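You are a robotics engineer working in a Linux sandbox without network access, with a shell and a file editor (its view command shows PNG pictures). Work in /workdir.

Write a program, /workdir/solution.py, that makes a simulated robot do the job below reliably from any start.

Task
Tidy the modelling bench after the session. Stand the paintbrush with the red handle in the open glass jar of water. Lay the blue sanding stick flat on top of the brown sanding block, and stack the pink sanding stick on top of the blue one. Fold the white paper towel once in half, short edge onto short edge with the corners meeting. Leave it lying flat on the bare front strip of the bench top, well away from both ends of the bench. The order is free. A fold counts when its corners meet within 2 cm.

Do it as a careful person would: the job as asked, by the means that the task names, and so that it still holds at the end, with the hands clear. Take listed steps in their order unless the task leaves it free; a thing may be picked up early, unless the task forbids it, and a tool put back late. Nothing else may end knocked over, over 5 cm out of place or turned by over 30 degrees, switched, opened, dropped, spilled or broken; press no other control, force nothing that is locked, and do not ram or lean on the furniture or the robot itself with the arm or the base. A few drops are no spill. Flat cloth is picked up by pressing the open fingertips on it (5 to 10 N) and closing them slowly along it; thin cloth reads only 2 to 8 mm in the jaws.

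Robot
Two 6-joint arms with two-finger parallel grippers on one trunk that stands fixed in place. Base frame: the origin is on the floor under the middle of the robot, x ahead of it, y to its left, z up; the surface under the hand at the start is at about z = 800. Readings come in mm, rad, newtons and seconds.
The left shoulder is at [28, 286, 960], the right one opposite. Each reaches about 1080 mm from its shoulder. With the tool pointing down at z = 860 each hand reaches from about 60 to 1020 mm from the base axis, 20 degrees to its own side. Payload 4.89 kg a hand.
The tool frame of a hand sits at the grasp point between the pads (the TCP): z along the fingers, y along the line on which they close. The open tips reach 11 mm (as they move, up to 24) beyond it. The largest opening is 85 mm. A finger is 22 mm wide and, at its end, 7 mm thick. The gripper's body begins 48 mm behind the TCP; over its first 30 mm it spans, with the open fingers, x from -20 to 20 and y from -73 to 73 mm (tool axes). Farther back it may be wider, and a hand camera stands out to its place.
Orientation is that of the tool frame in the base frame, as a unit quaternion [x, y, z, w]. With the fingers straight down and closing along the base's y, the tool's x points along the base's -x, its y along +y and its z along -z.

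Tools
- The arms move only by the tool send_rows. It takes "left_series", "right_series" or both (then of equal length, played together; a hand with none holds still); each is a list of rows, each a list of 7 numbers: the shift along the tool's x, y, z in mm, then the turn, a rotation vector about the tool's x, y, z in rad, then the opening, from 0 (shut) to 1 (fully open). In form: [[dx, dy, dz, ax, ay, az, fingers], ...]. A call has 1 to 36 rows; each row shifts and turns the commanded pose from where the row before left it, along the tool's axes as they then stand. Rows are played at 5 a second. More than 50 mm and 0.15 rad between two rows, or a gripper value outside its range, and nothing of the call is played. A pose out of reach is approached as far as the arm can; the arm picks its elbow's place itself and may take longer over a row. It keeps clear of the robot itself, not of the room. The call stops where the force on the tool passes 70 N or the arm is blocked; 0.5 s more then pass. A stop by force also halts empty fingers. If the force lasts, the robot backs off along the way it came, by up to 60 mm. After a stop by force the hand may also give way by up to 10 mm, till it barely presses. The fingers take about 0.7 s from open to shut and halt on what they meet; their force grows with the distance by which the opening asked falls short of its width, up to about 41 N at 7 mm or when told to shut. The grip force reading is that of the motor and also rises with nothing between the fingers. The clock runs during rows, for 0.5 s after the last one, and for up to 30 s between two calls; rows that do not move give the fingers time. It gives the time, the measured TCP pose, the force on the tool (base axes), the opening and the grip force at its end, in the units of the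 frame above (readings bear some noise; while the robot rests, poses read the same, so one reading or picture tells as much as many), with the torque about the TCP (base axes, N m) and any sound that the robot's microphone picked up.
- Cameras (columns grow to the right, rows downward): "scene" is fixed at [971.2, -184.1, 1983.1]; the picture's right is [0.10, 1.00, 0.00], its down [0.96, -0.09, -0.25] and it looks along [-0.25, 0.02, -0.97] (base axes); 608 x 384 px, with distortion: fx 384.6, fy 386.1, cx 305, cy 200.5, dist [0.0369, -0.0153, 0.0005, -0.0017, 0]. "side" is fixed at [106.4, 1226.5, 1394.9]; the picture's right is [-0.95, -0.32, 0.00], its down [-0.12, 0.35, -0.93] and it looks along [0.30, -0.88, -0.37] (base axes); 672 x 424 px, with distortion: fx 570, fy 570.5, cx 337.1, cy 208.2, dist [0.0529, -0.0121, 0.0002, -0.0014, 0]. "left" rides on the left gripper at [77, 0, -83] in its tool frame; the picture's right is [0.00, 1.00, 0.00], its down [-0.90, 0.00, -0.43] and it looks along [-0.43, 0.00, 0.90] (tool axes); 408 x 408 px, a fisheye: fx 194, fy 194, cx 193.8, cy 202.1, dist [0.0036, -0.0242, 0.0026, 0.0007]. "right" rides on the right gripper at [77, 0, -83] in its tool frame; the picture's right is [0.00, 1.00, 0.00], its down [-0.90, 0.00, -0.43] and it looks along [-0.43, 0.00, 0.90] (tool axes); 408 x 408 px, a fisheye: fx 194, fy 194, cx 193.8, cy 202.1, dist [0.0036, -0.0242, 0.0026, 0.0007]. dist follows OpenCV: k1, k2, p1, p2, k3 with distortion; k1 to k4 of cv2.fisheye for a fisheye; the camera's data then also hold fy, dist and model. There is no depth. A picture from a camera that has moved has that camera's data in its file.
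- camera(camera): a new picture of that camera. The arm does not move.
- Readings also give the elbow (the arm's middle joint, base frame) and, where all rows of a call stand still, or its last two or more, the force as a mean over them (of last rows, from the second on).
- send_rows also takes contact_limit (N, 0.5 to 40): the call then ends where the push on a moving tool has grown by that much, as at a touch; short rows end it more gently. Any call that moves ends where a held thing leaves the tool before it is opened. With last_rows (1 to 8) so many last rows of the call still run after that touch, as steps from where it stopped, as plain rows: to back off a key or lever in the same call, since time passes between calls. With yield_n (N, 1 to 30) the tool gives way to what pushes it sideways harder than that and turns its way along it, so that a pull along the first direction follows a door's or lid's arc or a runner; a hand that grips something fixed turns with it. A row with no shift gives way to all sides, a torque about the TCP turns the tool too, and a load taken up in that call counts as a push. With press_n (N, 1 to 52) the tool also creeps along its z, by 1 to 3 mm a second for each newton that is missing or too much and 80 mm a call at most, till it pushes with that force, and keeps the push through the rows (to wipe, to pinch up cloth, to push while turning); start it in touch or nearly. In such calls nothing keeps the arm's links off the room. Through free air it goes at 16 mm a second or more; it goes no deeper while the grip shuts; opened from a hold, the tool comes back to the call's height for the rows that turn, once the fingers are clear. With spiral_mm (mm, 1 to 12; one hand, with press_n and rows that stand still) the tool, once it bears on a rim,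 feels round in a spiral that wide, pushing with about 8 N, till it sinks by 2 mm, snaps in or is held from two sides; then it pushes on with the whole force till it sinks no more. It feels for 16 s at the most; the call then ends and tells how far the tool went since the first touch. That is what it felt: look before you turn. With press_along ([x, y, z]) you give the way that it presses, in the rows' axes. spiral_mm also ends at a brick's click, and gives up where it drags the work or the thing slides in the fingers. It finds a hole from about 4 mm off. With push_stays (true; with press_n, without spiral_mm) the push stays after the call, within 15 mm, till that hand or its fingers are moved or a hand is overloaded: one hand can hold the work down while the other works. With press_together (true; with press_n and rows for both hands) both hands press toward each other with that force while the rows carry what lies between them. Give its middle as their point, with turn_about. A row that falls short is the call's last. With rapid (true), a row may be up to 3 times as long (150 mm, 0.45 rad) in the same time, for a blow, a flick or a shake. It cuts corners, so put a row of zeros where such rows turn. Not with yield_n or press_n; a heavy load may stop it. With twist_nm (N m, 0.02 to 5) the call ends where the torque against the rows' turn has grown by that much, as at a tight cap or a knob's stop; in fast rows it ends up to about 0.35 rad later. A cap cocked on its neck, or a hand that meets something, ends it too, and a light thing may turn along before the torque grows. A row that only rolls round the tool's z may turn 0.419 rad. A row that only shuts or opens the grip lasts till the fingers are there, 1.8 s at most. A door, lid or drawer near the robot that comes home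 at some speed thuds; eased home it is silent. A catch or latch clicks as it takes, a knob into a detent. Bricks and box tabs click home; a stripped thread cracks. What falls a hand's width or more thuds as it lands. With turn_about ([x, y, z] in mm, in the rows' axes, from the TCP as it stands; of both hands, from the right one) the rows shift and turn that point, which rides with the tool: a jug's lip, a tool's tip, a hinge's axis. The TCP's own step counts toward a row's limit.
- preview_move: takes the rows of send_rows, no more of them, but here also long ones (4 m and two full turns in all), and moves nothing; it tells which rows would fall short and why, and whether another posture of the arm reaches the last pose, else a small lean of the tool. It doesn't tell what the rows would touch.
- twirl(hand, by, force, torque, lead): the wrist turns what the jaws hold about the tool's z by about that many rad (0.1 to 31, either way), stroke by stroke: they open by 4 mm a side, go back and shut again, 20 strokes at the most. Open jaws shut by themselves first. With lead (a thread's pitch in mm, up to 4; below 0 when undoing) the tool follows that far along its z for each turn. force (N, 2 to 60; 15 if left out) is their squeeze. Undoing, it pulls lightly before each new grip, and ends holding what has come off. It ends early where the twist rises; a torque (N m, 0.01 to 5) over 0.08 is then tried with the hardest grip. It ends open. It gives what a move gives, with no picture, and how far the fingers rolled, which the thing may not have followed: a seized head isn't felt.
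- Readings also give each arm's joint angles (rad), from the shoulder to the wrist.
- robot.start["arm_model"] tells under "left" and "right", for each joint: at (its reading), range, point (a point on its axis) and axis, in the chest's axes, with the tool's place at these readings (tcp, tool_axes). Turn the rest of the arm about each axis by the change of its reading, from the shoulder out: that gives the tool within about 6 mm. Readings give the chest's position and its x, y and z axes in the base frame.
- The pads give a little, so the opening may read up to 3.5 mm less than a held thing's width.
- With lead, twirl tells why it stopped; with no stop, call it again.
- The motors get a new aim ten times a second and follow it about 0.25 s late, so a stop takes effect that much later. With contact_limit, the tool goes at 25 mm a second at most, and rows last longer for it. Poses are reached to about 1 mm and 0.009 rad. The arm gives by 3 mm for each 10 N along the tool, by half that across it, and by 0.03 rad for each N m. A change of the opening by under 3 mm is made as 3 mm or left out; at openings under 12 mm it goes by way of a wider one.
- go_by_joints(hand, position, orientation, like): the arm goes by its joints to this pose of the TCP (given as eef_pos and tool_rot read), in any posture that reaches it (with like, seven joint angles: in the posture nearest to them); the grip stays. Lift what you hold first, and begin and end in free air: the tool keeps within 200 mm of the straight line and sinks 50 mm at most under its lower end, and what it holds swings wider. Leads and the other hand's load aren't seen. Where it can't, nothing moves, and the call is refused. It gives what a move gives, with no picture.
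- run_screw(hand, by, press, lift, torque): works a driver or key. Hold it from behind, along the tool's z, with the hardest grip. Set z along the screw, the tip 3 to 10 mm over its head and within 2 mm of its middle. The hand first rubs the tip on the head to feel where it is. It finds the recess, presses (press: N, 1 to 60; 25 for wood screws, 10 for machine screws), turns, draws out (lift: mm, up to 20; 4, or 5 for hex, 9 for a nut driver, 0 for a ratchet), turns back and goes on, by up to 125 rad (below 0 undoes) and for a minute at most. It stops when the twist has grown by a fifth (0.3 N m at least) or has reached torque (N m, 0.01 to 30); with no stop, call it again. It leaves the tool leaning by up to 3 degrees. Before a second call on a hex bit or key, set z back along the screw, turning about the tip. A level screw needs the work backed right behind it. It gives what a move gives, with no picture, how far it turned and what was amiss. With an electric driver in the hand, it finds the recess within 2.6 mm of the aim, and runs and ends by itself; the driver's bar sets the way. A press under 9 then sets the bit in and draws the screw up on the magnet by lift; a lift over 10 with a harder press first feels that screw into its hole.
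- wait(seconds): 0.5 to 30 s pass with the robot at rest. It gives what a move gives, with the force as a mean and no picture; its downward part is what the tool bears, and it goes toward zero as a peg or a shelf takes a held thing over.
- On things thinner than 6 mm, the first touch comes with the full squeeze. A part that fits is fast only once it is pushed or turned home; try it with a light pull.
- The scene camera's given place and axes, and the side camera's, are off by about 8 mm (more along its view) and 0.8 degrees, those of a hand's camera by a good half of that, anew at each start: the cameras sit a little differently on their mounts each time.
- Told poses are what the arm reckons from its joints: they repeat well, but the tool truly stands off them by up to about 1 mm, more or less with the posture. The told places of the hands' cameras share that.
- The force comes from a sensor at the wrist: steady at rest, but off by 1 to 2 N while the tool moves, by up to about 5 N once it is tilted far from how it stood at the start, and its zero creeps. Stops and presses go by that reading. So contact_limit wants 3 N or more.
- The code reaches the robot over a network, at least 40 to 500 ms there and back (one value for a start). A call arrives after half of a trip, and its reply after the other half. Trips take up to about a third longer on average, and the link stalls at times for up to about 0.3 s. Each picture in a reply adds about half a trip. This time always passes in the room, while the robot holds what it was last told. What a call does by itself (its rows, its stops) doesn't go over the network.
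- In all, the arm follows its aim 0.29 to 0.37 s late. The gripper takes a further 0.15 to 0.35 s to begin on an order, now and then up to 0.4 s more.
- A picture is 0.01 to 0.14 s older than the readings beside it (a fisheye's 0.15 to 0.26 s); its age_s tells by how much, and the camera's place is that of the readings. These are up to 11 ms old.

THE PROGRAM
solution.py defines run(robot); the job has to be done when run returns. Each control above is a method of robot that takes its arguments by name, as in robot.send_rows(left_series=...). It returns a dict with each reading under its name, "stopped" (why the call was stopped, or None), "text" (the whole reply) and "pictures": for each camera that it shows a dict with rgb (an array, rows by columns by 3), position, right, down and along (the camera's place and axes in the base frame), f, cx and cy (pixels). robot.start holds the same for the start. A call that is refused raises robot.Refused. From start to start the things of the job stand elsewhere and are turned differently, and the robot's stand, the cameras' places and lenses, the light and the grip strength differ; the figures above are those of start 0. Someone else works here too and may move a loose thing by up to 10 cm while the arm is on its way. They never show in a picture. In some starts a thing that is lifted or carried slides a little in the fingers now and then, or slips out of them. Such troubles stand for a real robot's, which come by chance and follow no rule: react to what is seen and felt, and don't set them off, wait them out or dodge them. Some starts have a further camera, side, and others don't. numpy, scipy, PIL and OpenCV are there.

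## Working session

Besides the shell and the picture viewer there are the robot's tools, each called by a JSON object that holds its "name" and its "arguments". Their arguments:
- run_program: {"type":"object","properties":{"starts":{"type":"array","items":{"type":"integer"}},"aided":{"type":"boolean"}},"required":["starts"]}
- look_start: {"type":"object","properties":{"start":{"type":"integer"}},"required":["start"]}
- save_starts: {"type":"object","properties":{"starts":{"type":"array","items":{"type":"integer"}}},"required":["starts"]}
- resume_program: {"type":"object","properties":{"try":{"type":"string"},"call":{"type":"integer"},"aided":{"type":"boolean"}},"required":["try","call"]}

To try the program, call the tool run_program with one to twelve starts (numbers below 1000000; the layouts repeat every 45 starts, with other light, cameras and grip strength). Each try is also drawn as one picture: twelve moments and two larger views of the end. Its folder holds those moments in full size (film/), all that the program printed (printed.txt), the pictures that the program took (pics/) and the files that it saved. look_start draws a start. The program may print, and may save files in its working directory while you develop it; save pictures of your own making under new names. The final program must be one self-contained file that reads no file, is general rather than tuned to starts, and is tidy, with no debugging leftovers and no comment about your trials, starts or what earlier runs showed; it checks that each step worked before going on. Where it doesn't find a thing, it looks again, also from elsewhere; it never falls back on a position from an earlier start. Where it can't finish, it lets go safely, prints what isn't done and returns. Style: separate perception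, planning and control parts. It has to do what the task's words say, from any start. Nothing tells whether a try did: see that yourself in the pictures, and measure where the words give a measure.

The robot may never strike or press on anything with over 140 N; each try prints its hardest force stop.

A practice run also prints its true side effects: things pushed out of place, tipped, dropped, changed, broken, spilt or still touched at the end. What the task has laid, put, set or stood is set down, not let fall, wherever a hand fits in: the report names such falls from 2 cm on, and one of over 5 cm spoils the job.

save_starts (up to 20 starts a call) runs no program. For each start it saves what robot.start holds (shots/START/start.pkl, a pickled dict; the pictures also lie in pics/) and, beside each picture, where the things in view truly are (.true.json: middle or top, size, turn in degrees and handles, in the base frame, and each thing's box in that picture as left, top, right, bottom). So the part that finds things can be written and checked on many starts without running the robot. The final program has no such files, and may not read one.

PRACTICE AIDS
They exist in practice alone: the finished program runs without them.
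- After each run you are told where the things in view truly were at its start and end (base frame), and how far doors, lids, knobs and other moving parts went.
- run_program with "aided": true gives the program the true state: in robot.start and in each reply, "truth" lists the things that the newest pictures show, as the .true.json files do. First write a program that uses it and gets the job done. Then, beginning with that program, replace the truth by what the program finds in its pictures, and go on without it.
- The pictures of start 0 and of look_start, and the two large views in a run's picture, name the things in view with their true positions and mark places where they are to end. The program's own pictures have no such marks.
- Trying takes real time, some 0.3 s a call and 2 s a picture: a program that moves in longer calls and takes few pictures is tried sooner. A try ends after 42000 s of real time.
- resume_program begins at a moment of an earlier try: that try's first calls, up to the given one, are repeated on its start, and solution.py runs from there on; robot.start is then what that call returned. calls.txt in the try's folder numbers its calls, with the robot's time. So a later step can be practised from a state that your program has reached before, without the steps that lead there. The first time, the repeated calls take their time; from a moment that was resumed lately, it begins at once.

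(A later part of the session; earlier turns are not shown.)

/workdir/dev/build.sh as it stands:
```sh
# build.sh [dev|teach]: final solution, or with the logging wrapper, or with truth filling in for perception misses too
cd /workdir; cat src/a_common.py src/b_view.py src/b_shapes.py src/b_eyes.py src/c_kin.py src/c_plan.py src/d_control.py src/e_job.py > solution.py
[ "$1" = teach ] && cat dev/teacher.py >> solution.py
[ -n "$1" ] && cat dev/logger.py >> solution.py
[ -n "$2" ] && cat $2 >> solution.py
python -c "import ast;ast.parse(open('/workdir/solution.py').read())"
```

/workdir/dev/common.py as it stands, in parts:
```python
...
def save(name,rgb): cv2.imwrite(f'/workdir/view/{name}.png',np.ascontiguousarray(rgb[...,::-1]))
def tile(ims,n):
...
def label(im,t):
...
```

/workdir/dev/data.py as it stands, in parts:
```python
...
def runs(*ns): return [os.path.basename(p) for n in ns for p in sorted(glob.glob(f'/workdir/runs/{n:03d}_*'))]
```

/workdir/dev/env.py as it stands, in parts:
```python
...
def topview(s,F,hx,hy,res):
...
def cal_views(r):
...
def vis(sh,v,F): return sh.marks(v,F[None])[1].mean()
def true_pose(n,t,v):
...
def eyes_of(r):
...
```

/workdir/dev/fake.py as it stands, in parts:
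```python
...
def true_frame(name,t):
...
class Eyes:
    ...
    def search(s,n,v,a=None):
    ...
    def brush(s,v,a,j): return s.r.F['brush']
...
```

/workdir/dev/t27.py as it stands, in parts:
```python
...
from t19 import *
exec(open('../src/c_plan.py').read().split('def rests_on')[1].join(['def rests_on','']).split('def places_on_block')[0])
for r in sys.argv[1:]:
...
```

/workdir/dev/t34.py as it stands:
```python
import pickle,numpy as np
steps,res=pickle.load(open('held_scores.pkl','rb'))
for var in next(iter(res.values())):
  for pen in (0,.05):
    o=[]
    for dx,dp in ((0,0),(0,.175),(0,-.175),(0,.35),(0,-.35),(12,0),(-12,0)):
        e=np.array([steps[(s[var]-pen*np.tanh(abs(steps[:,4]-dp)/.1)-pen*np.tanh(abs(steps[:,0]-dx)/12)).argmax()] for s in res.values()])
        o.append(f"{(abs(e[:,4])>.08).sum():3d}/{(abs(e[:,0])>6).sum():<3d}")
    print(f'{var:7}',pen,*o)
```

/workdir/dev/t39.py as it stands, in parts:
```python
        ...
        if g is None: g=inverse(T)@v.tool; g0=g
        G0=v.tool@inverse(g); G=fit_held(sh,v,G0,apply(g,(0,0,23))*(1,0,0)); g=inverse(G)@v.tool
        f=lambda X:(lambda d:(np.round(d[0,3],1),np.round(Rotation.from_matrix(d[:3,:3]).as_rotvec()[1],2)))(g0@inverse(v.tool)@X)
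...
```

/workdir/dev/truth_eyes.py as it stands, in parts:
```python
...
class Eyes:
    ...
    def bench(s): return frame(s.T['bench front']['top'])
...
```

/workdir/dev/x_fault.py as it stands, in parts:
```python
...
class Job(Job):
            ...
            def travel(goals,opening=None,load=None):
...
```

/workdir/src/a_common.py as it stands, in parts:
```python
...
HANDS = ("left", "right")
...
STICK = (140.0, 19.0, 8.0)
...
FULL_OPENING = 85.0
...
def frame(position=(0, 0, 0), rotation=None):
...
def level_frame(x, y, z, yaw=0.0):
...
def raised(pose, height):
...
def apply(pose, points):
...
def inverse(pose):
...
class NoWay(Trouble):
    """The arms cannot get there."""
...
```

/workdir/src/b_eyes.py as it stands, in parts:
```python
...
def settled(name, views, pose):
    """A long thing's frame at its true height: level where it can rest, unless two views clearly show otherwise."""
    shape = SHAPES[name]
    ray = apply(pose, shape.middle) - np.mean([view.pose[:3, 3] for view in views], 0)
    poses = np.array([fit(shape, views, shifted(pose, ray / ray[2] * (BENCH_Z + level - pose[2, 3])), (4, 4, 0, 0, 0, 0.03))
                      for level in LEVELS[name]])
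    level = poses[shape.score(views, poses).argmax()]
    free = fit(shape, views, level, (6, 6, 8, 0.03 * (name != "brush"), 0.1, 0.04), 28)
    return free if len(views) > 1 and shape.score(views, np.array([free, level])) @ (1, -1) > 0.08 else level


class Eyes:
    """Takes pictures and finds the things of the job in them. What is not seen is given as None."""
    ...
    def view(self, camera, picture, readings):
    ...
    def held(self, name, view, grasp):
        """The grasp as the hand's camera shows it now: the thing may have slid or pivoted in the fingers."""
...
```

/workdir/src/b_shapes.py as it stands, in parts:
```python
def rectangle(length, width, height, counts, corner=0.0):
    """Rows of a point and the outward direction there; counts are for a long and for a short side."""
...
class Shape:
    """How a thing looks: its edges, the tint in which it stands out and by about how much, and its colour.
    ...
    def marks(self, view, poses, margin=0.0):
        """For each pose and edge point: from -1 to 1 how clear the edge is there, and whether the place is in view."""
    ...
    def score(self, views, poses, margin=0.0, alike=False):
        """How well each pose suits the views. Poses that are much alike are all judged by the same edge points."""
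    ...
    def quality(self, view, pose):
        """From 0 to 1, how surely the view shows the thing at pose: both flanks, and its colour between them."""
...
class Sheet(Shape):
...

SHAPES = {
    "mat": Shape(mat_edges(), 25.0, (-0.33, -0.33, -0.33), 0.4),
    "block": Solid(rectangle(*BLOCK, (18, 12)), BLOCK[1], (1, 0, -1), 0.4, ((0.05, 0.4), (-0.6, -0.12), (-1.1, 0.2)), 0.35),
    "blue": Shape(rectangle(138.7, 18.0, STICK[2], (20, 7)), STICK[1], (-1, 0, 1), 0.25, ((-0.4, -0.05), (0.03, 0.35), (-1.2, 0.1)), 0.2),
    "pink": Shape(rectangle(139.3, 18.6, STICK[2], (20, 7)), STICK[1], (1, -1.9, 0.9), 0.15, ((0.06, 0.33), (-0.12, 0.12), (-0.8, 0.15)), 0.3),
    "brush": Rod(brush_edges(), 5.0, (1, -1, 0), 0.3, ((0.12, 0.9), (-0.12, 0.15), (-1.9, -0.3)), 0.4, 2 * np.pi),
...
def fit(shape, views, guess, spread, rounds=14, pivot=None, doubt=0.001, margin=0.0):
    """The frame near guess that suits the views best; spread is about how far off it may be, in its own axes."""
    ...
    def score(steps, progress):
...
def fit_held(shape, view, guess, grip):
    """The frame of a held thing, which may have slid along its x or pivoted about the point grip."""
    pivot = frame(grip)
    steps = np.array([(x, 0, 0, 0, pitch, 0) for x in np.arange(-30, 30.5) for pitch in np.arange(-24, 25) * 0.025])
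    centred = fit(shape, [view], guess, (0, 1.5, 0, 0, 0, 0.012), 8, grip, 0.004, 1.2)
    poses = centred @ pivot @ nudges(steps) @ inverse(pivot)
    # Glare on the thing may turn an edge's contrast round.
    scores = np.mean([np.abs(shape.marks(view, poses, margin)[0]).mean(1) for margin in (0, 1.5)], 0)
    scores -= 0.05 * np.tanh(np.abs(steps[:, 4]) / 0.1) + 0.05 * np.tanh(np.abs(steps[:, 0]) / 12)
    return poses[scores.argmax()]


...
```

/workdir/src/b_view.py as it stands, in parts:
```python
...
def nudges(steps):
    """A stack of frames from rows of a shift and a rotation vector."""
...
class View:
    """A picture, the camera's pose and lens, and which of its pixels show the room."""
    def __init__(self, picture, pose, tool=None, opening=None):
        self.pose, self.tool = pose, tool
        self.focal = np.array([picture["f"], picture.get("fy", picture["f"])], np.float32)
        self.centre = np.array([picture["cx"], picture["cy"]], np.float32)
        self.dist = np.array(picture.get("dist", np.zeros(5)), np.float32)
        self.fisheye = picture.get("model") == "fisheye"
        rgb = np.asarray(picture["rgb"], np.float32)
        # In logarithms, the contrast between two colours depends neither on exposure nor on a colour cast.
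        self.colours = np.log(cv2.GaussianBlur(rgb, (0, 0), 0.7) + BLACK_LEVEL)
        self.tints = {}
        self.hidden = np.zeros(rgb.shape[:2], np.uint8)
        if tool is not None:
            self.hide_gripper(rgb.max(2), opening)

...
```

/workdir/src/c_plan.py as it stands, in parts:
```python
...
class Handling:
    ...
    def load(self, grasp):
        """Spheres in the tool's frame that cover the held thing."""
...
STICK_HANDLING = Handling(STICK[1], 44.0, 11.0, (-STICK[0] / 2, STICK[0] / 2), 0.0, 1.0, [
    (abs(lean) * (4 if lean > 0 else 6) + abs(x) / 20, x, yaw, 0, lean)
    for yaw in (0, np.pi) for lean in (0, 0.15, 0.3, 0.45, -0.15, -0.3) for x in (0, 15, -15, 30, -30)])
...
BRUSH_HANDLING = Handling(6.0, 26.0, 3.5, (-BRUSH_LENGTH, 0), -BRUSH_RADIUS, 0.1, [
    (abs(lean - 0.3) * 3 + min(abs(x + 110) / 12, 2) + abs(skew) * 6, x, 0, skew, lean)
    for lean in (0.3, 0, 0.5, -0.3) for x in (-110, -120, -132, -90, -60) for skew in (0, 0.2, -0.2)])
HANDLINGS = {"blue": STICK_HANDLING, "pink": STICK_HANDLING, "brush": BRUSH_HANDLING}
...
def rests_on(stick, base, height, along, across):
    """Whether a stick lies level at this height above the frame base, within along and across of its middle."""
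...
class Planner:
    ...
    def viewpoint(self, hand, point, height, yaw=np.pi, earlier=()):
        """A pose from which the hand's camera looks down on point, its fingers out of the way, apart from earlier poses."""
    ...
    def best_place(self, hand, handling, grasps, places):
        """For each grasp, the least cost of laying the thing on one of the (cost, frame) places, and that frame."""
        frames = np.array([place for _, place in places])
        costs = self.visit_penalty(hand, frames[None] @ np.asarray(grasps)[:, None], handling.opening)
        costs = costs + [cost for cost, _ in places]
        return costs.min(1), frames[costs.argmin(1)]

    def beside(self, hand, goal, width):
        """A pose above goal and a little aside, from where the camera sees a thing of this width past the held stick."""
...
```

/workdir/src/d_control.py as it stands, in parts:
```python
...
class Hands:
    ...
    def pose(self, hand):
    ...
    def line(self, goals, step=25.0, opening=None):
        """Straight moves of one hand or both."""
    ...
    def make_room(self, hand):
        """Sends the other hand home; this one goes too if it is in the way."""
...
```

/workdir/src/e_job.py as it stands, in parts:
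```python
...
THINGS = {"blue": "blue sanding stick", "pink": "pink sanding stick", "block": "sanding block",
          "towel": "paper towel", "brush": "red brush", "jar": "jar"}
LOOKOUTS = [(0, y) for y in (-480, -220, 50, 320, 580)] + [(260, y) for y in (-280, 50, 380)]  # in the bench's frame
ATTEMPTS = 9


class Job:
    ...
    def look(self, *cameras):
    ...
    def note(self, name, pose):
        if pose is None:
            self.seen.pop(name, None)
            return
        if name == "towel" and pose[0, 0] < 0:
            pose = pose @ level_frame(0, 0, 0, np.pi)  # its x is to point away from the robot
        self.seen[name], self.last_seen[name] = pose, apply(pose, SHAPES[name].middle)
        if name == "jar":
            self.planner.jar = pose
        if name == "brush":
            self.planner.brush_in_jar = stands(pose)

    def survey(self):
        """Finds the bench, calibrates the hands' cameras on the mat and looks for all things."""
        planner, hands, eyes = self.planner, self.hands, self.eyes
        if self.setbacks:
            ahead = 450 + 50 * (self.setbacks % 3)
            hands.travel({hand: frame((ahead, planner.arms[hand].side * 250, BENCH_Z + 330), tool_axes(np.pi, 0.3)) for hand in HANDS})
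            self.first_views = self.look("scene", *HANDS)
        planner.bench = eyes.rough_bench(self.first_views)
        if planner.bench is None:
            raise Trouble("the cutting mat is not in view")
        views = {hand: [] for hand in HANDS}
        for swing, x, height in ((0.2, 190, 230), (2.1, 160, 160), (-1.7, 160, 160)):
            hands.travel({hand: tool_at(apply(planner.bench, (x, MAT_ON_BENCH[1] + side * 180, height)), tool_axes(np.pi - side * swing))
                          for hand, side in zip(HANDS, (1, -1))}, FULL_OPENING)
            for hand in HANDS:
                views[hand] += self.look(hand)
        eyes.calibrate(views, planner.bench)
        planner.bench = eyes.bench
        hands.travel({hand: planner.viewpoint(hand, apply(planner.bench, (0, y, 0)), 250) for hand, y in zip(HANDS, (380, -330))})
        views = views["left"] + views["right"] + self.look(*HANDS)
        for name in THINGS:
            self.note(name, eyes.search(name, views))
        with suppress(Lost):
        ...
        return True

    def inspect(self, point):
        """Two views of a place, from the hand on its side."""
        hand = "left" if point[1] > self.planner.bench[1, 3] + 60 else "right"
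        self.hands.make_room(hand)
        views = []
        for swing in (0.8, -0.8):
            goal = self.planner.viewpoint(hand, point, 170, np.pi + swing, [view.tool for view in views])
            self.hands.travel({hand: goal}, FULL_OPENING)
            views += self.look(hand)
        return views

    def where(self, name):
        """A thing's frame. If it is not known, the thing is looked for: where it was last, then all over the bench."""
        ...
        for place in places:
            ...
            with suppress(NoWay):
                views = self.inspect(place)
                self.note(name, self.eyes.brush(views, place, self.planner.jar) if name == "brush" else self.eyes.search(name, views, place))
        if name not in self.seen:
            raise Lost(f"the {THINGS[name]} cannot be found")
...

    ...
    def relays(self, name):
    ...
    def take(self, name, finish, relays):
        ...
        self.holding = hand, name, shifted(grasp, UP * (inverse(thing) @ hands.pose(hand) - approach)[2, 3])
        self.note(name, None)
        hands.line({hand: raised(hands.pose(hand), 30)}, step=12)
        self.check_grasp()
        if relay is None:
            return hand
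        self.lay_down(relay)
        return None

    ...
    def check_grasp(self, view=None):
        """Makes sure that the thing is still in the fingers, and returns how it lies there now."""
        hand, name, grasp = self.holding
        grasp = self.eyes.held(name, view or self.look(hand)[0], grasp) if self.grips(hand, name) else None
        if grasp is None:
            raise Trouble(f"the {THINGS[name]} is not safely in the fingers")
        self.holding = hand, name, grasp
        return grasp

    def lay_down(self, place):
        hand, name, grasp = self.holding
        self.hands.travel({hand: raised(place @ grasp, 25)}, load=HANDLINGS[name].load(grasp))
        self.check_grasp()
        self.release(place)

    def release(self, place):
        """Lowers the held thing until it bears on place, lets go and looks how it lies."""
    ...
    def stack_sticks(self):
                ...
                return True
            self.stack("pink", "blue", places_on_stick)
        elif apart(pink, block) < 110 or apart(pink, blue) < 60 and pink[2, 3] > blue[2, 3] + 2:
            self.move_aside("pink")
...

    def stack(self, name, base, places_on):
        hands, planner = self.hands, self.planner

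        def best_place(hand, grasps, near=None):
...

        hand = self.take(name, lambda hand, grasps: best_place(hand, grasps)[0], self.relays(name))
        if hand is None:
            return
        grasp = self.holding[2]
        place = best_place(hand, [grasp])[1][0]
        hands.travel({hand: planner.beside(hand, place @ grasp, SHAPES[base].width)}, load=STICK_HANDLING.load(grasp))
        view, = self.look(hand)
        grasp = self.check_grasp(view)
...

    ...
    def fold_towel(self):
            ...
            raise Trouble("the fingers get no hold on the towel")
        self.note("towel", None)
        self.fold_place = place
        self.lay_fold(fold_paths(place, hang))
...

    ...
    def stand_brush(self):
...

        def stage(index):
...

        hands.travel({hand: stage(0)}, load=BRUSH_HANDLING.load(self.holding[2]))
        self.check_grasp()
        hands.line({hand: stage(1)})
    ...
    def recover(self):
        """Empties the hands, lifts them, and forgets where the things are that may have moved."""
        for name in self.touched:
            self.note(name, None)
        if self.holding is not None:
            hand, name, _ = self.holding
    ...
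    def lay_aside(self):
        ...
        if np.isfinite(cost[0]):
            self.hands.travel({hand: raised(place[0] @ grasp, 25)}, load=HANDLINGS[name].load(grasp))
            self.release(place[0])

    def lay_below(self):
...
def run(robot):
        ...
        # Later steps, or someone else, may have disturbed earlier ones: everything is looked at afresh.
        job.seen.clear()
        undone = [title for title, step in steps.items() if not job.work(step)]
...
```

```bash
cd /workdir/dev; cat > t42.py <<'E'
# stick tracking accuracy and quality by modelled width, free (not held) sticks
from t19 import *
import collections
R=collections.defaultdict(list)
for r in runs(19,20):
    for s in cal_views(r):
        c=s['cam']
        if c not in HANDS or s['i']==0: continue
        v=s['view']
        for n in('blue','pink'):
            t=s['fresh'].get(NAMES[n])
            if t is None or t.get('tilt',0) not in(0,180) or t['centre'][2] not in (804,836,844): continue
            if n=='blue' and s['truth'][NAMES['pink']]['centre'][2]==844: continue
            F=true_frame(n,t); s0=SHAPES[n]; d=np.linalg.norm(v.pose[:3,3]-F[:3,3])
            if d>480 or vis(s0,v,F)<.8 or s['state'][c+'_grip_width']<21 and d<200: continue
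            for W in(15.8,17,18.3):
                sh=Shape(rectangle(139,W+(.4 if n=='pink' else -.4),8,(20,7)),19,s0.tint,s0.contrast,s0.colour,s0.share)
                P=fit(sh,[v],F@level_frame(3,-3,0,.02),(6,5,0,0,0,.05)); e=inverse(F)@P
                R[n,0 if d<220 else 1 if d<340 else 2,W].append((abs(e[0,3]),abs(e[1,3]),sh.quality(v,P),sh.score([v],P[None])[0]))
for k in sorted(R):
    a=np.array(R[k]); print(k,len(a),'ex',np.percentile(a[:,0],(50,95)).round(1),'ey',np.percentile(a[:,1],(50,95)).round(1),'q',np.percentile(a[:,2],(2,10,50)).round(2),'score',np.percentile(a[:,3],(10,50)).round(2))
E
time python t42.py
```

```text
('blue', 0, 15.8) 59 ex [0.6 1.6] ey [0.6 1.9] q [0.06 0.25 0.54] score [0.45 0.58]
('blue', 0, 17) 59 ex [0.6 1.6] ey [0.6 1.4] q [0.39 0.47 0.65] score [0.54 0.66]
('blue', 0, 18.3) 59 ex [0.6 1.6] ey [0.6 1.4] q [0.5  0.59 0.69] score [0.61 0.69]
('blue', 1, 15.8) 15 ex [0.9 2.8] ey [0.9 1.7] q [0.49 0.53 0.6 ] score [0.54 0.61]
('blue', 1, 17) 15 ex [0.9 2.8] ey [0.9 1.7] q [0.53 0.56 0.63] score [0.56 0.64]
('blue', 1, 18.3) 15 ex [0.9 2.7] ey [0.8 1.7] q [0.54 0.58 0.65] score [0.56 0.65]
('blue', 2, 15.8) 33 ex [0.7 2.2] ey [0.6 2.1] q [0.27 0.33 0.57] score [0.4  0.55]
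('blue', 2, 17) 33 ex [0.7 2.2] ey [0.6 1.8] q [0.32 0.37 0.6 ] score [0.42 0.57]
('blue', 2, 18.3) 33 ex [0.7 2.1] ey [0.6 1.6] q [0.35 0.39 0.6 ] score [0.43 0.58]
('pink', 0, 15.8) 75 ex [0.8 1.8] ey [0.9 2.6] q [0.   0.02 0.37] score [0.38 0.5 ]
('pink', 0, 17) 75 ex [0.9 1.8] ey [0.9 2. ] q [0.06 0.28 0.53] score [0.45 0.58]
('pink', 0, 18.3) 75 ex [0.8 1.6] ey [0.7 1.8] q [0.39 0.48 0.62] score [0.54 0.61]
('pink', 1, 15.8) 82 ex [0.7 2.3] ey [1.1 3. ] q [0.04 0.14 0.37] score [0.38 0.47]
('pink', 1, 17) 82 ex [0.8 2.6] ey [0.8 2.5] q [0.23 0.32 0.47] score [0.4  0.52]
('pink', 1, 18.3) 82 ex [0.7 2.6] ey [0.7 2.1] q [0.31 0.42 0.56] score [0.42 0.56]
('pink', 2, 15.8) 75 ex [0.9 9.7] ey [0.9 3.4] q [0.06 0.18 0.45] score [0.3 0.5]
('pink', 2, 17) 75 ex [0.9 9.2] ey [0.8 3.5] q [0.1  0.21 0.49] score [0.31 0.51]
('pink', 2, 18.3) 75 ex [0.9 9.3] ey [0.8 3.7] q [0.13 0.24 0.52] score [0.31 0.52]
real	0m33.155s
user	0m32.932s
sys	0m0.266s
```

```bash
cd /workdir/dev; cat > t43.py <<'E'
from t19 import *
ims=[]
for r,n,calls in (('021_start1069','pink',(97,103,85)),('021_start1067','blue',(49,55,57))):
    S={s['i']:s for s in cal_views(r)}
    for i in calls:
        i=min(S,key=lambda k:abs(k-i)); s=S[i]; v=s['view']; T=true_pose(n,s['truth'][NAMES[n]],v)
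        if apply(inverse(T),v.pose[:3,3])[0]<0: T=T@level_frame(0,0,0,np.pi)
        im=topview(s,T@frame((0,0,8)),80,20,.2).copy()
        for y in(-9.5,9.5): im[::6,int((20-y)/.2)]=(0,255,0)
        ims.append(label(im,f'{i} w{s["state"][s["cam"]+"_grip_width"]}'))
save('sheet',tile(ims,6))
E
python t43.py
```

```text
(no output)
```

View /workdir/view/sheet.png

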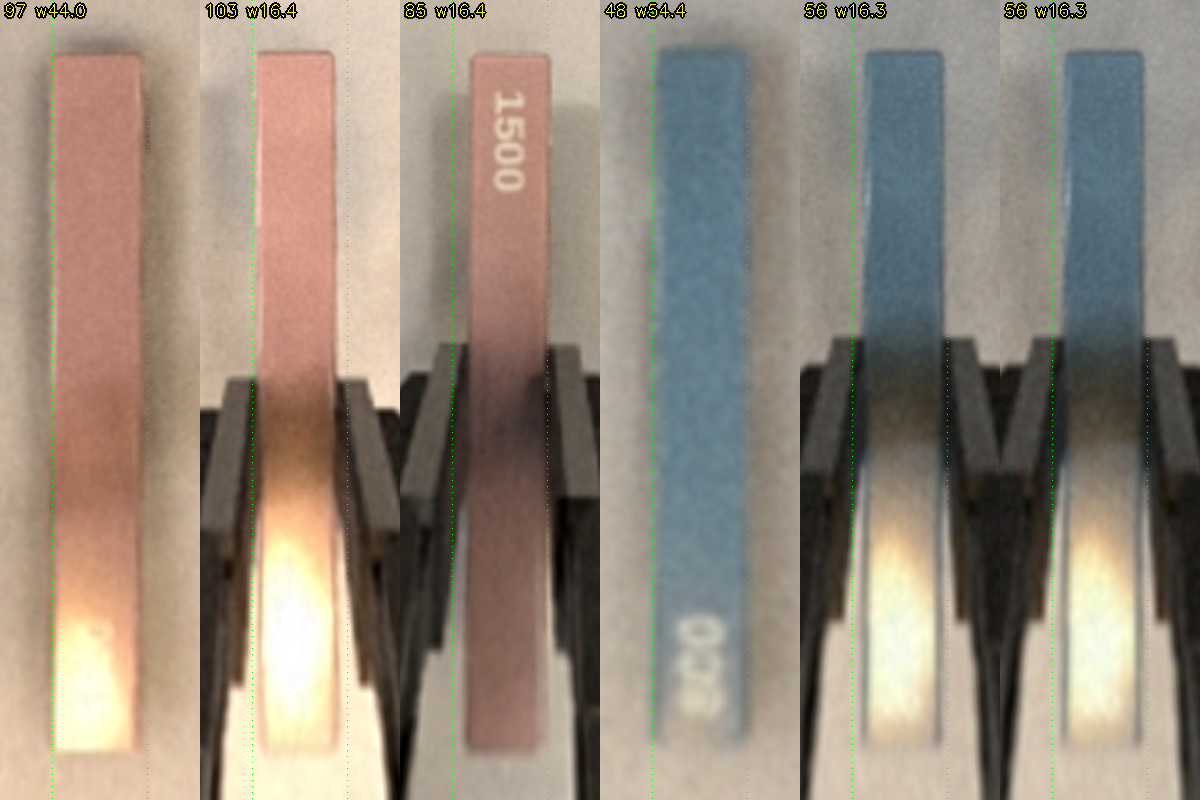

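```bash
cd /workdir/dev; cat > t44.py <<'E'
from t19 import *
import copy
D=pickle.load(open('held.pkl','rb')); print('openings',np.percentile([d[6] for d in D],(0,5,25,50,75,95,100)))
steps=np.array([(x,0,0,0,p,0) for x in np.arange(-30,30.5) for p in np.arange(-24,25)*.025])
res={}
for r,i,n,pic,pose,tool,w,T in D:
    v=View(pic,pose,tool,w); s0=SHAPES[n]; grip=apply(inverse(T)@tool,(0,0,23))*(1,0,0); pv=frame(grip); o={}
    for d in (-1.2,-.6,0):
        sh=copy.copy(s0); sh.edges=s0.edges*np.float32((1,(w+d)/18.3,1,1,1,1))
        c=fit(sh,[v],T,(0,1.5,0,0,0,.012),8,grip,.004,1.2); poses=c@pv@nudges(steps)@inverse(pv)
        M=np.array([sh.marks(v,poses,m)[0] for m in(0,1.5)])
        o[f'p{d}']=M.mean((0,2)); o[f'a{d}']=np.abs(M).mean((0,2))
    res[r,i,n]=o
pickle.dump((steps,res),open('held_scores.pkl','wb'))
E
time python t44.py; sed -i 's/for pen in (0,.05)/for pen in (0,.03,.05)/' t34.py; python t34.py
```

```text
openings [15.5 15.5 15.6 16.1 16.4 16.6 16.9]
p-1.2   0  11/7    11/7    11/7    11/7    11/7    11/7    11/7  
p-1.2   0.03   3/1    12/5    10/2    11/5     9/5     6/4     7/5  
p-1.2   0.05   3/1    15/4    12/3     9/5     6/3     6/4     4/2  
a-1.2   0   6/4     6/4     6/4     6/4     6/4     6/4     6/4  
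a-1.2   0.03   2/1     6/3     7/1     5/3     5/3     4/3     4/3  
a-1.2   0.05   2/1    10/2    13/1     3/2     3/2     4/3     3/3  
p-0.6   0   8/4     8/4     8/4     8/4     8/4     8/4     8/4  
p-0.6   0.03   3/0    11/2     5/1     7/2     5/2     5/2     4/2  
p-0.6   0.05   1/0    14/2     8/1     6/1     3/1     3/2     3/1  
a-0.6   0   5/3     5/3     5/3     5/3     5/3     5/3     5/3  
a-0.6   0.03   2/0     6/1     5/1     4/1     3/1     3/1     3/2  
a-0.6   0.05   0/0    10/1     9/1     3/1     2/1     1/1     3/2  
p0      0   8/2     8/2     8/2     8/2     8/2     8/2     8/2  
p0      0.03   2/0     9/2     7/0     5/0     4/0     4/2     2/0  
p0      0.05   1/0    10/1     8/0     4/0     3/0     2/1     1/1  
a0      0   4/2     4/2     4/2     4/2     4/2     4/2     4/2  
a0      0.03   0/0     5/1     5/0     2/0     3/1     0/0     0/0  
a0      0.05   0/0     8/1     6/0     1/0     1/1     0/0     0/0  
real	0m25.791s
user	0m24.313s
sys	0m2.858s
```

```bash
cd /workdir; python - <<'E'
import re
def sub(f,a,b,c=1):
    s=open(f).read(); assert s.count(a)>=1,(f,a); open(f,'w').write(s.replace(a,b))
sub('src/b_shapes.py','''SHAPES = {
''','''def stick_shape(name, width):
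    if name == "blue":
        return Shape(rectangle(138.7, width - 0.3, STICK[2], (20, 7)), STICK[1], (-1, 0, 1), 0.25,
                     ((-0.4, -0.05), (0.03, 0.35), (-1.2, 0.1)), 0.2)
    return Shape(rectangle(139.3, width + 0.3, STICK[2], (20, 7)), STICK[1], (1, -1.9, 0.9), 0.15,
                 ((0.06, 0.33), (-0.12, 0.12), (-0.8, 0.15)), 0.3)


SHAPES = {
''')
s=open('src/b_shapes.py').read()
s=re.sub(r'    "blue": Shape\(rectangle\(138.7, 18.0.*\n    "pink": Shape.*\n','    "blue": stick_shape("blue", 18.3),\n    "pink": stick_shape("pink", 18.3),\n',s)
s=s.replace("scores -= 0.05 * np.tanh(np.abs(steps[:, 4]) / 0.1) + 0.05 * np.tanh(np.abs(steps[:, 0]) / 12)","scores -= 0.045 * (np.tanh(np.abs(steps[:, 4]) / 0.1) + np.tanh(np.abs(steps[:, 0]) / 12))")
open('src/b_shapes.py','w').write(s)
sub('src/b_view.py',"self.pose, self.tool = pose, tool\n","self.pose, self.tool, self.opening = pose, tool, opening\n")
sub('src/b_eyes.py','''        shape = SHAPES[name]
        grip = apply(grasp''','''        shape = SHAPES[name] if name == "brush" else stick_shape(name, view.opening)  # the jaws squeeze a stick narrower
        grip = apply(grasp''')
E
cd dev; cat > t45.py <<'E'
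from t19 import *
D=pickle.load(open('held.pkl','rb')); e=Eyes.__new__(Eyes); E=[]
for r,i,n,pic,pose,tool,w,T in D:
    v=View(pic,pose,tool,w); g=e.held(n,v,inverse(T)@tool)
    if g is None: print('none',r,i,n); continue
    d=inverse(T)@tool@inverse(g); q=stick_shape(n,w).marks(v,(tool@inverse(g))[None],1.5)[0].mean(); E.append((abs(d[0,3]),abs(Rotation.from_matrix(d[:3,:3]).as_rotvec()[1]),q))
print(np.percentile(E,(0,2,50,90,98,100),0).round(3))
E
python t45.py; sed -i 's/G=fit_held(sh,v/G=fit_held(stick_shape(n,v.opening),v/' t39.py; python t39.py
```

```text
[[0.    0.    0.31 ]
 [0.    0.    0.437]
 [0.    0.    0.719]
 [1.    0.025 0.788]
 [2.    0.025 0.804]
 [2.    0.025 0.835]]
021_start1069 103 fit -0.0 0.0 true -0.0 0.0 tool tilt 0.01 [0.38, 0.32]
021_start1069 105 fit -1.0 0.0 true 0.1 -0.01 tool tilt 0.50 [0.64, 0.59]
021_start1069 107 fit -1.0 0.0 true 0.4 0.01 tool tilt 0.52 [0.75, 0.73]
021_start1070 104 fit -0.0 0.0 true 0.0 -0.0 tool tilt 0.01 [0.35, 0.34]
021_start1070 106 fit -1.0 0.0 true 0.2 0.01 tool tilt 0.33 [0.61, 0.59]
021_start1070 108 fit -1.0 0.0 true 0.3 0.01 tool tilt 0.33 [0.7, 0.66]
021_start1067 56 fit 0.0 -0.0 true 0.0 0.0 tool tilt 0.00 [0.38, 0.36]
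021_start1067 56 fit 0.0 -0.0 true 0.0 0.0 tool tilt 0.00 [0.37, 0.36]
021_start1067 58 fit -0.0 -0.0 true 0.2 -0.0 tool tilt 0.45 [0.66, 0.65]
```

```bash
cd /workdir; python - <<'E'
def sub(f,a,b):
    s=open(f).read(); assert s.count(a)==1,(f,a,s.count(a)); open(f,'w').write(s.replace(a,b))
f='src/e_job.py'
sub(f,'''ATTEMPTS = 9
''','''STACK = ("block", "blue", "pink")
ATTEMPTS = 9
''')
sub(f,'''        """Two views of a place, from the hand on its side."""
        hand = "left" if point[1] > self.planner.bench[1, 3] + 60 else "right"
        self.hands.make_room(hand)
        views = []
        for swing in (0.8, -0.8):
            goal = self.planner.viewpoint(hand, point, 170, np.pi + swing, [view.tool for view in views])
            self.hands.travel({hand: goal}, FULL_OPENING)
            views += self.look(hand)
        return views
''','''        """Two views of a place, from the hand that holds something or else from the one on its side."""
        hand = self.holding[0] if self.holding else "left" if point[1] > self.planner.bench[1, 3] + 60 else "right"
        self.hands.make_room(hand)
        views = []
        for swing in (0.8, -0.8):
            goal = self.planner.viewpoint(hand, point, 170, np.pi + swing, [view.tool for view in views])
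            if self.holding:
                self.carry(goal)
            else:
                self.hands.travel({hand: goal}, FULL_OPENING)
            views += self.look(hand)
        return views

    def find(self, name, place):
        """Looks for a thing around a place; the parts of the stack are looked for together."""
        views = self.inspect(place)
        if name == "brush":
            self.note(name, self.eyes.brush(views, place, self.planner.jar))
            return
        for each in STACK if name in STACK else [name]:
            if each not in self.seen:
                self.note(each, self.eyes.search(each, views, place))
''')
sub(f,'''                views = self.inspect(place)
                self.note(name, self.eyes.brush(views, place, self.planner.jar) if name == "brush" else self.eyes.search(name, views, place))
''','''                self.find(name, place)
''')
sub(f,'''    def lay_down(self, place):
        hand, name, grasp = self.holding
        self.hands.travel({hand: raised(place @ grasp, 25)}, load=HANDLINGS[name].load(grasp))
        self.check_grasp()
''','''    def carry(self, goal):
        hand, name, grasp = self.holding
        self.hands.travel({hand: goal}, load=HANDLINGS[name].load(grasp))

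    def lay_down(self, place):
        self.carry(raised(place @ self.holding[2], 25))
        self.check_grasp()
''')
sub(f,'''            self.stack("pink", "blue", places_on_stick)
''','''            if self.stack("pink", "blue", places_on_stick):
                self.forget(STACK)  # the finished stack is judged by a new look
''')
sub(f,'''    def stack(self, name, base, places_on):
''','''    def stack(self, name, base, places_on):
        """Takes a stick and lays it on base; tells whether it got as far as that."""
''')
sub(f,'''        if hand is None:
            return
        grasp = self.holding[2]
''','''        if hand is None:
            return False
        grasp = self.holding[2]
''')
sub(f,'''        hands.travel({hand: planner.beside(hand, place @ grasp, SHAPES[base].width)}, load=STICK_HANDLING.load(grasp))
''','''        self.carry(planner.beside(hand, place @ grasp, SHAPES[base].width))
''')
sub(f,'''        self.check_grasp()
        self.release(place)

    # ---- the towel''','''        self.check_grasp()
        self.release(place)
        return True

    # ---- the towel''')
sub(f,'''        hands.travel({hand: stage(0)}, load=BRUSH_HANDLING.load(self.holding[2]))
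''','''        self.carry(stage(0))
''')
sub(f,'''            self.hands.travel({hand: raised(place[0] @ grasp, 25)}, load=HANDLINGS[name].load(grasp))
            self.release(place[0])
''','''            self.carry(raised(place[0] @ grasp, 25))
            self.release(place[0])
''')
sub(f,'''        hand, name, grasp = self.holding
        cost, place = self.planner.best_place(hand, HANDLINGS[name], [grasp], self.relays(name))
''','''        hand, name, grasp = self.holding
        with suppress(Lost):
            self.where("jar")
        cost, place = self.planner.best_place(hand, HANDLINGS[name], [grasp], self.relays(name))
''')
sub(f,'''        for name in self.touched:
            self.note(name, None)
''','''        self.forget(self.touched)
''')
sub(f,'''    def survey(self):
''','''    def forget(self, names):
        for name in names:
            self.seen.pop(name, None)

    def survey(self):
''')
sub(f,'''        if pose is None:
            self.seen.pop(name, None)
            return
''','''        if pose is None:
            self.forget([name])
            return
''')
sub(f,'''        self.note(name, None)
        hands.line({hand: raised(hands.pose(hand), 30)}''','''        self.forget([name])
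        hands.line({hand: raised(hands.pose(hand), 30)}''')
sub(f,'''        self.note("towel", None)
''','''        self.forget(["towel"])
''')
sub(f,"job.seen.clear()","job.forget(THINGS)")
sub('src/c_plan.py','''        frames = np.array([place for _, place in places])
''','''        if not places:
            raise NoWay("there is no free place to lay it down")
        frames = np.array([place for _, place in places])
''')
E
cd dev; cat > t46.py <<'E'
# the check of the finished stack, replayed with all three parts
from t19 import *
exec(open('../src/c_plan.py').read().split('def rests_on')[1].join(['def rests_on','']).split('def places_on_block')[0])
for r in runs(*map(int,sys.argv[1:])):
    S=[s for s in cal_views(r) if s['cam'] in HANDS and s['i']>0]; e=eyes_of(r); k=8; c=0
    while k<len(S)-1 and c<1:
        a,b=S[k],S[k+1]; k+=1
        if not(a['cam']==b['cam'] and b['i']==a['i']+2 and min(x['state'][x['cam']+'_grip_width'] for x in(a,b))>80): continue
        k+=1
        t=b['truth'][NAMES['pink']]
        if t['centre'][2]<838 or b['truth'][NAMES['brush']]['centre'][2]<860: continue
        V=[a['view'],b['view']]; place=np.array(t['centre'])
        if np.linalg.norm((V[0].tool[:3,3]-place)[:2])>260: continue
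        c+=1; B,U,P=(e.search(n,V,place) for n in('block','blue','pink'))
        off=np.round((inverse(true_frame('blue',b['truth'][NAMES['blue']]))@true_frame('pink',t))[:3,3],1)
        print(r,a['i'],'true off',off,t['tilt'],'| blue',None if U is None else np.round((inverse(P)@U)[:3,3],1),'| rests',None if B is None or P is None else rests_on(P,B,38,35,20),flush=True)
E
time python t46.py 12 19 20 21
```

```text
012_start0 115 true off [-0.5  1.3  8. ] 0 | blue None | rests True
012_start10 94 true off [0. 1. 8.] 0 | blue None | rests True
012_start2 118 true off [-1.2  0.7  8. ] 0 | blue None | rests True
012_start28 96 true off [-0.4  0.9  8. ] 0 | blue None | rests True
012_start3 95 true off [-0.1  1.4  8. ] 0 | blue None | rests True
012_start5 95 true off [0. 0. 8.] 0 | blue None | rests True
019_start1 101 true off [-1.  -0.2  8. ] 0 | blue None | rests True
019_start11 121 true off [-0.7 -1.9  8. ] 0 | blue None | rests True
019_start13 115 true off [ 1.4 -0.   8. ] 0 | blue None | rests True
019_start14 114 true off [1.2 2.9 8. ] 0 | blue None | rests True
019_start16 113 true off [-0.9 -0.3  8. ] 0 | blue None | rests True
019_start7 116 true off [-2.8  0.5  8. ] 0 | blue None | rests True
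020_start1047 96 true off [0.7 1.9 8. ] 0 | blue None | rests True
020_start1052 118 true off [0.9 0.3 8. ] 0 | blue None | rests True
020_start1053 114 true off [-0.3 -0.9  8. ] 0 | blue None | rests True
020_start1055 96 true off [-0.6 -1.3  8. ] 0 | blue None | rests True
020_start1059 95 true off [-1.9  1.1  8. ] 0 | blue None | rests True
020_start1062 107 true off [-0.4 -1.4  8. ] 0 | blue None | rests True
020_start1065 138 true off [-12.6   0.3   8. ] 0 | blue None | rests True
020_start1066 95 true off [ 0.2 -1.   8. ] 0 | blue None | rests True
021_start1067 181 true off [0.1 1.4 8. ] 0 | blue None | rests True
021_start1068 181 true off [ 1.4 -1.7  8. ] 0 | blue None | rests True
021_start1069 219 true off [-22.   16.2   6. ] 20 | blue [ 21.2 -20.5  -8. ] | rests True
021_start1070 200 true off [  3.4 -15.7   6. ] 15 | blue [  3.4 -18.8  -8. ] | rests True
real	1m4.254s
user	1m2.372s
sys	0m0.797s
```

```bash
cd /workdir; sh dev/build.sh; cd dev; (python fake.py $(seq 0 22) > f1.txt 2>&1 &) ; timeout 560 python fake.py $(seq 23 44) > f2.txt 2>&1; sleep 5; cat f1.txt f2.txt | cut -c1-150 | grep -vc "tidy"; cat f1.txt f2.txt | cut -c1-150 | head -8; wc -l f1.txt f2.txt
```

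```text
0
0 1.9s sim 215s pics 45 blR piL piR brR The bench is tidy.
1 1.8s sim 182s pics 40 blR piR brR The bench is tidy.
2 1.9s sim 179s pics 40 blR piR brR The bench is tidy.
3 1.7s sim 175s pics 40 blL piR brR The bench is tidy.
4 2.1s sim 226s pics 45 blR piL piR brR The bench is tidy.
5 1.8s sim 176s pics 40 blR piR brR The bench is tidy.
6 1.6s sim 192s pics 40 blR piR brR The bench is tidy.
7 1.8s sim 213s pics 45 blR piL piR brR The bench is tidy.
  23 f1.txt
  22 f2.txt
  45 total
```

```bash
cd /workdir; sh dev/build.sh dev dev/x_fault1.py
```

```text
(no output)
```

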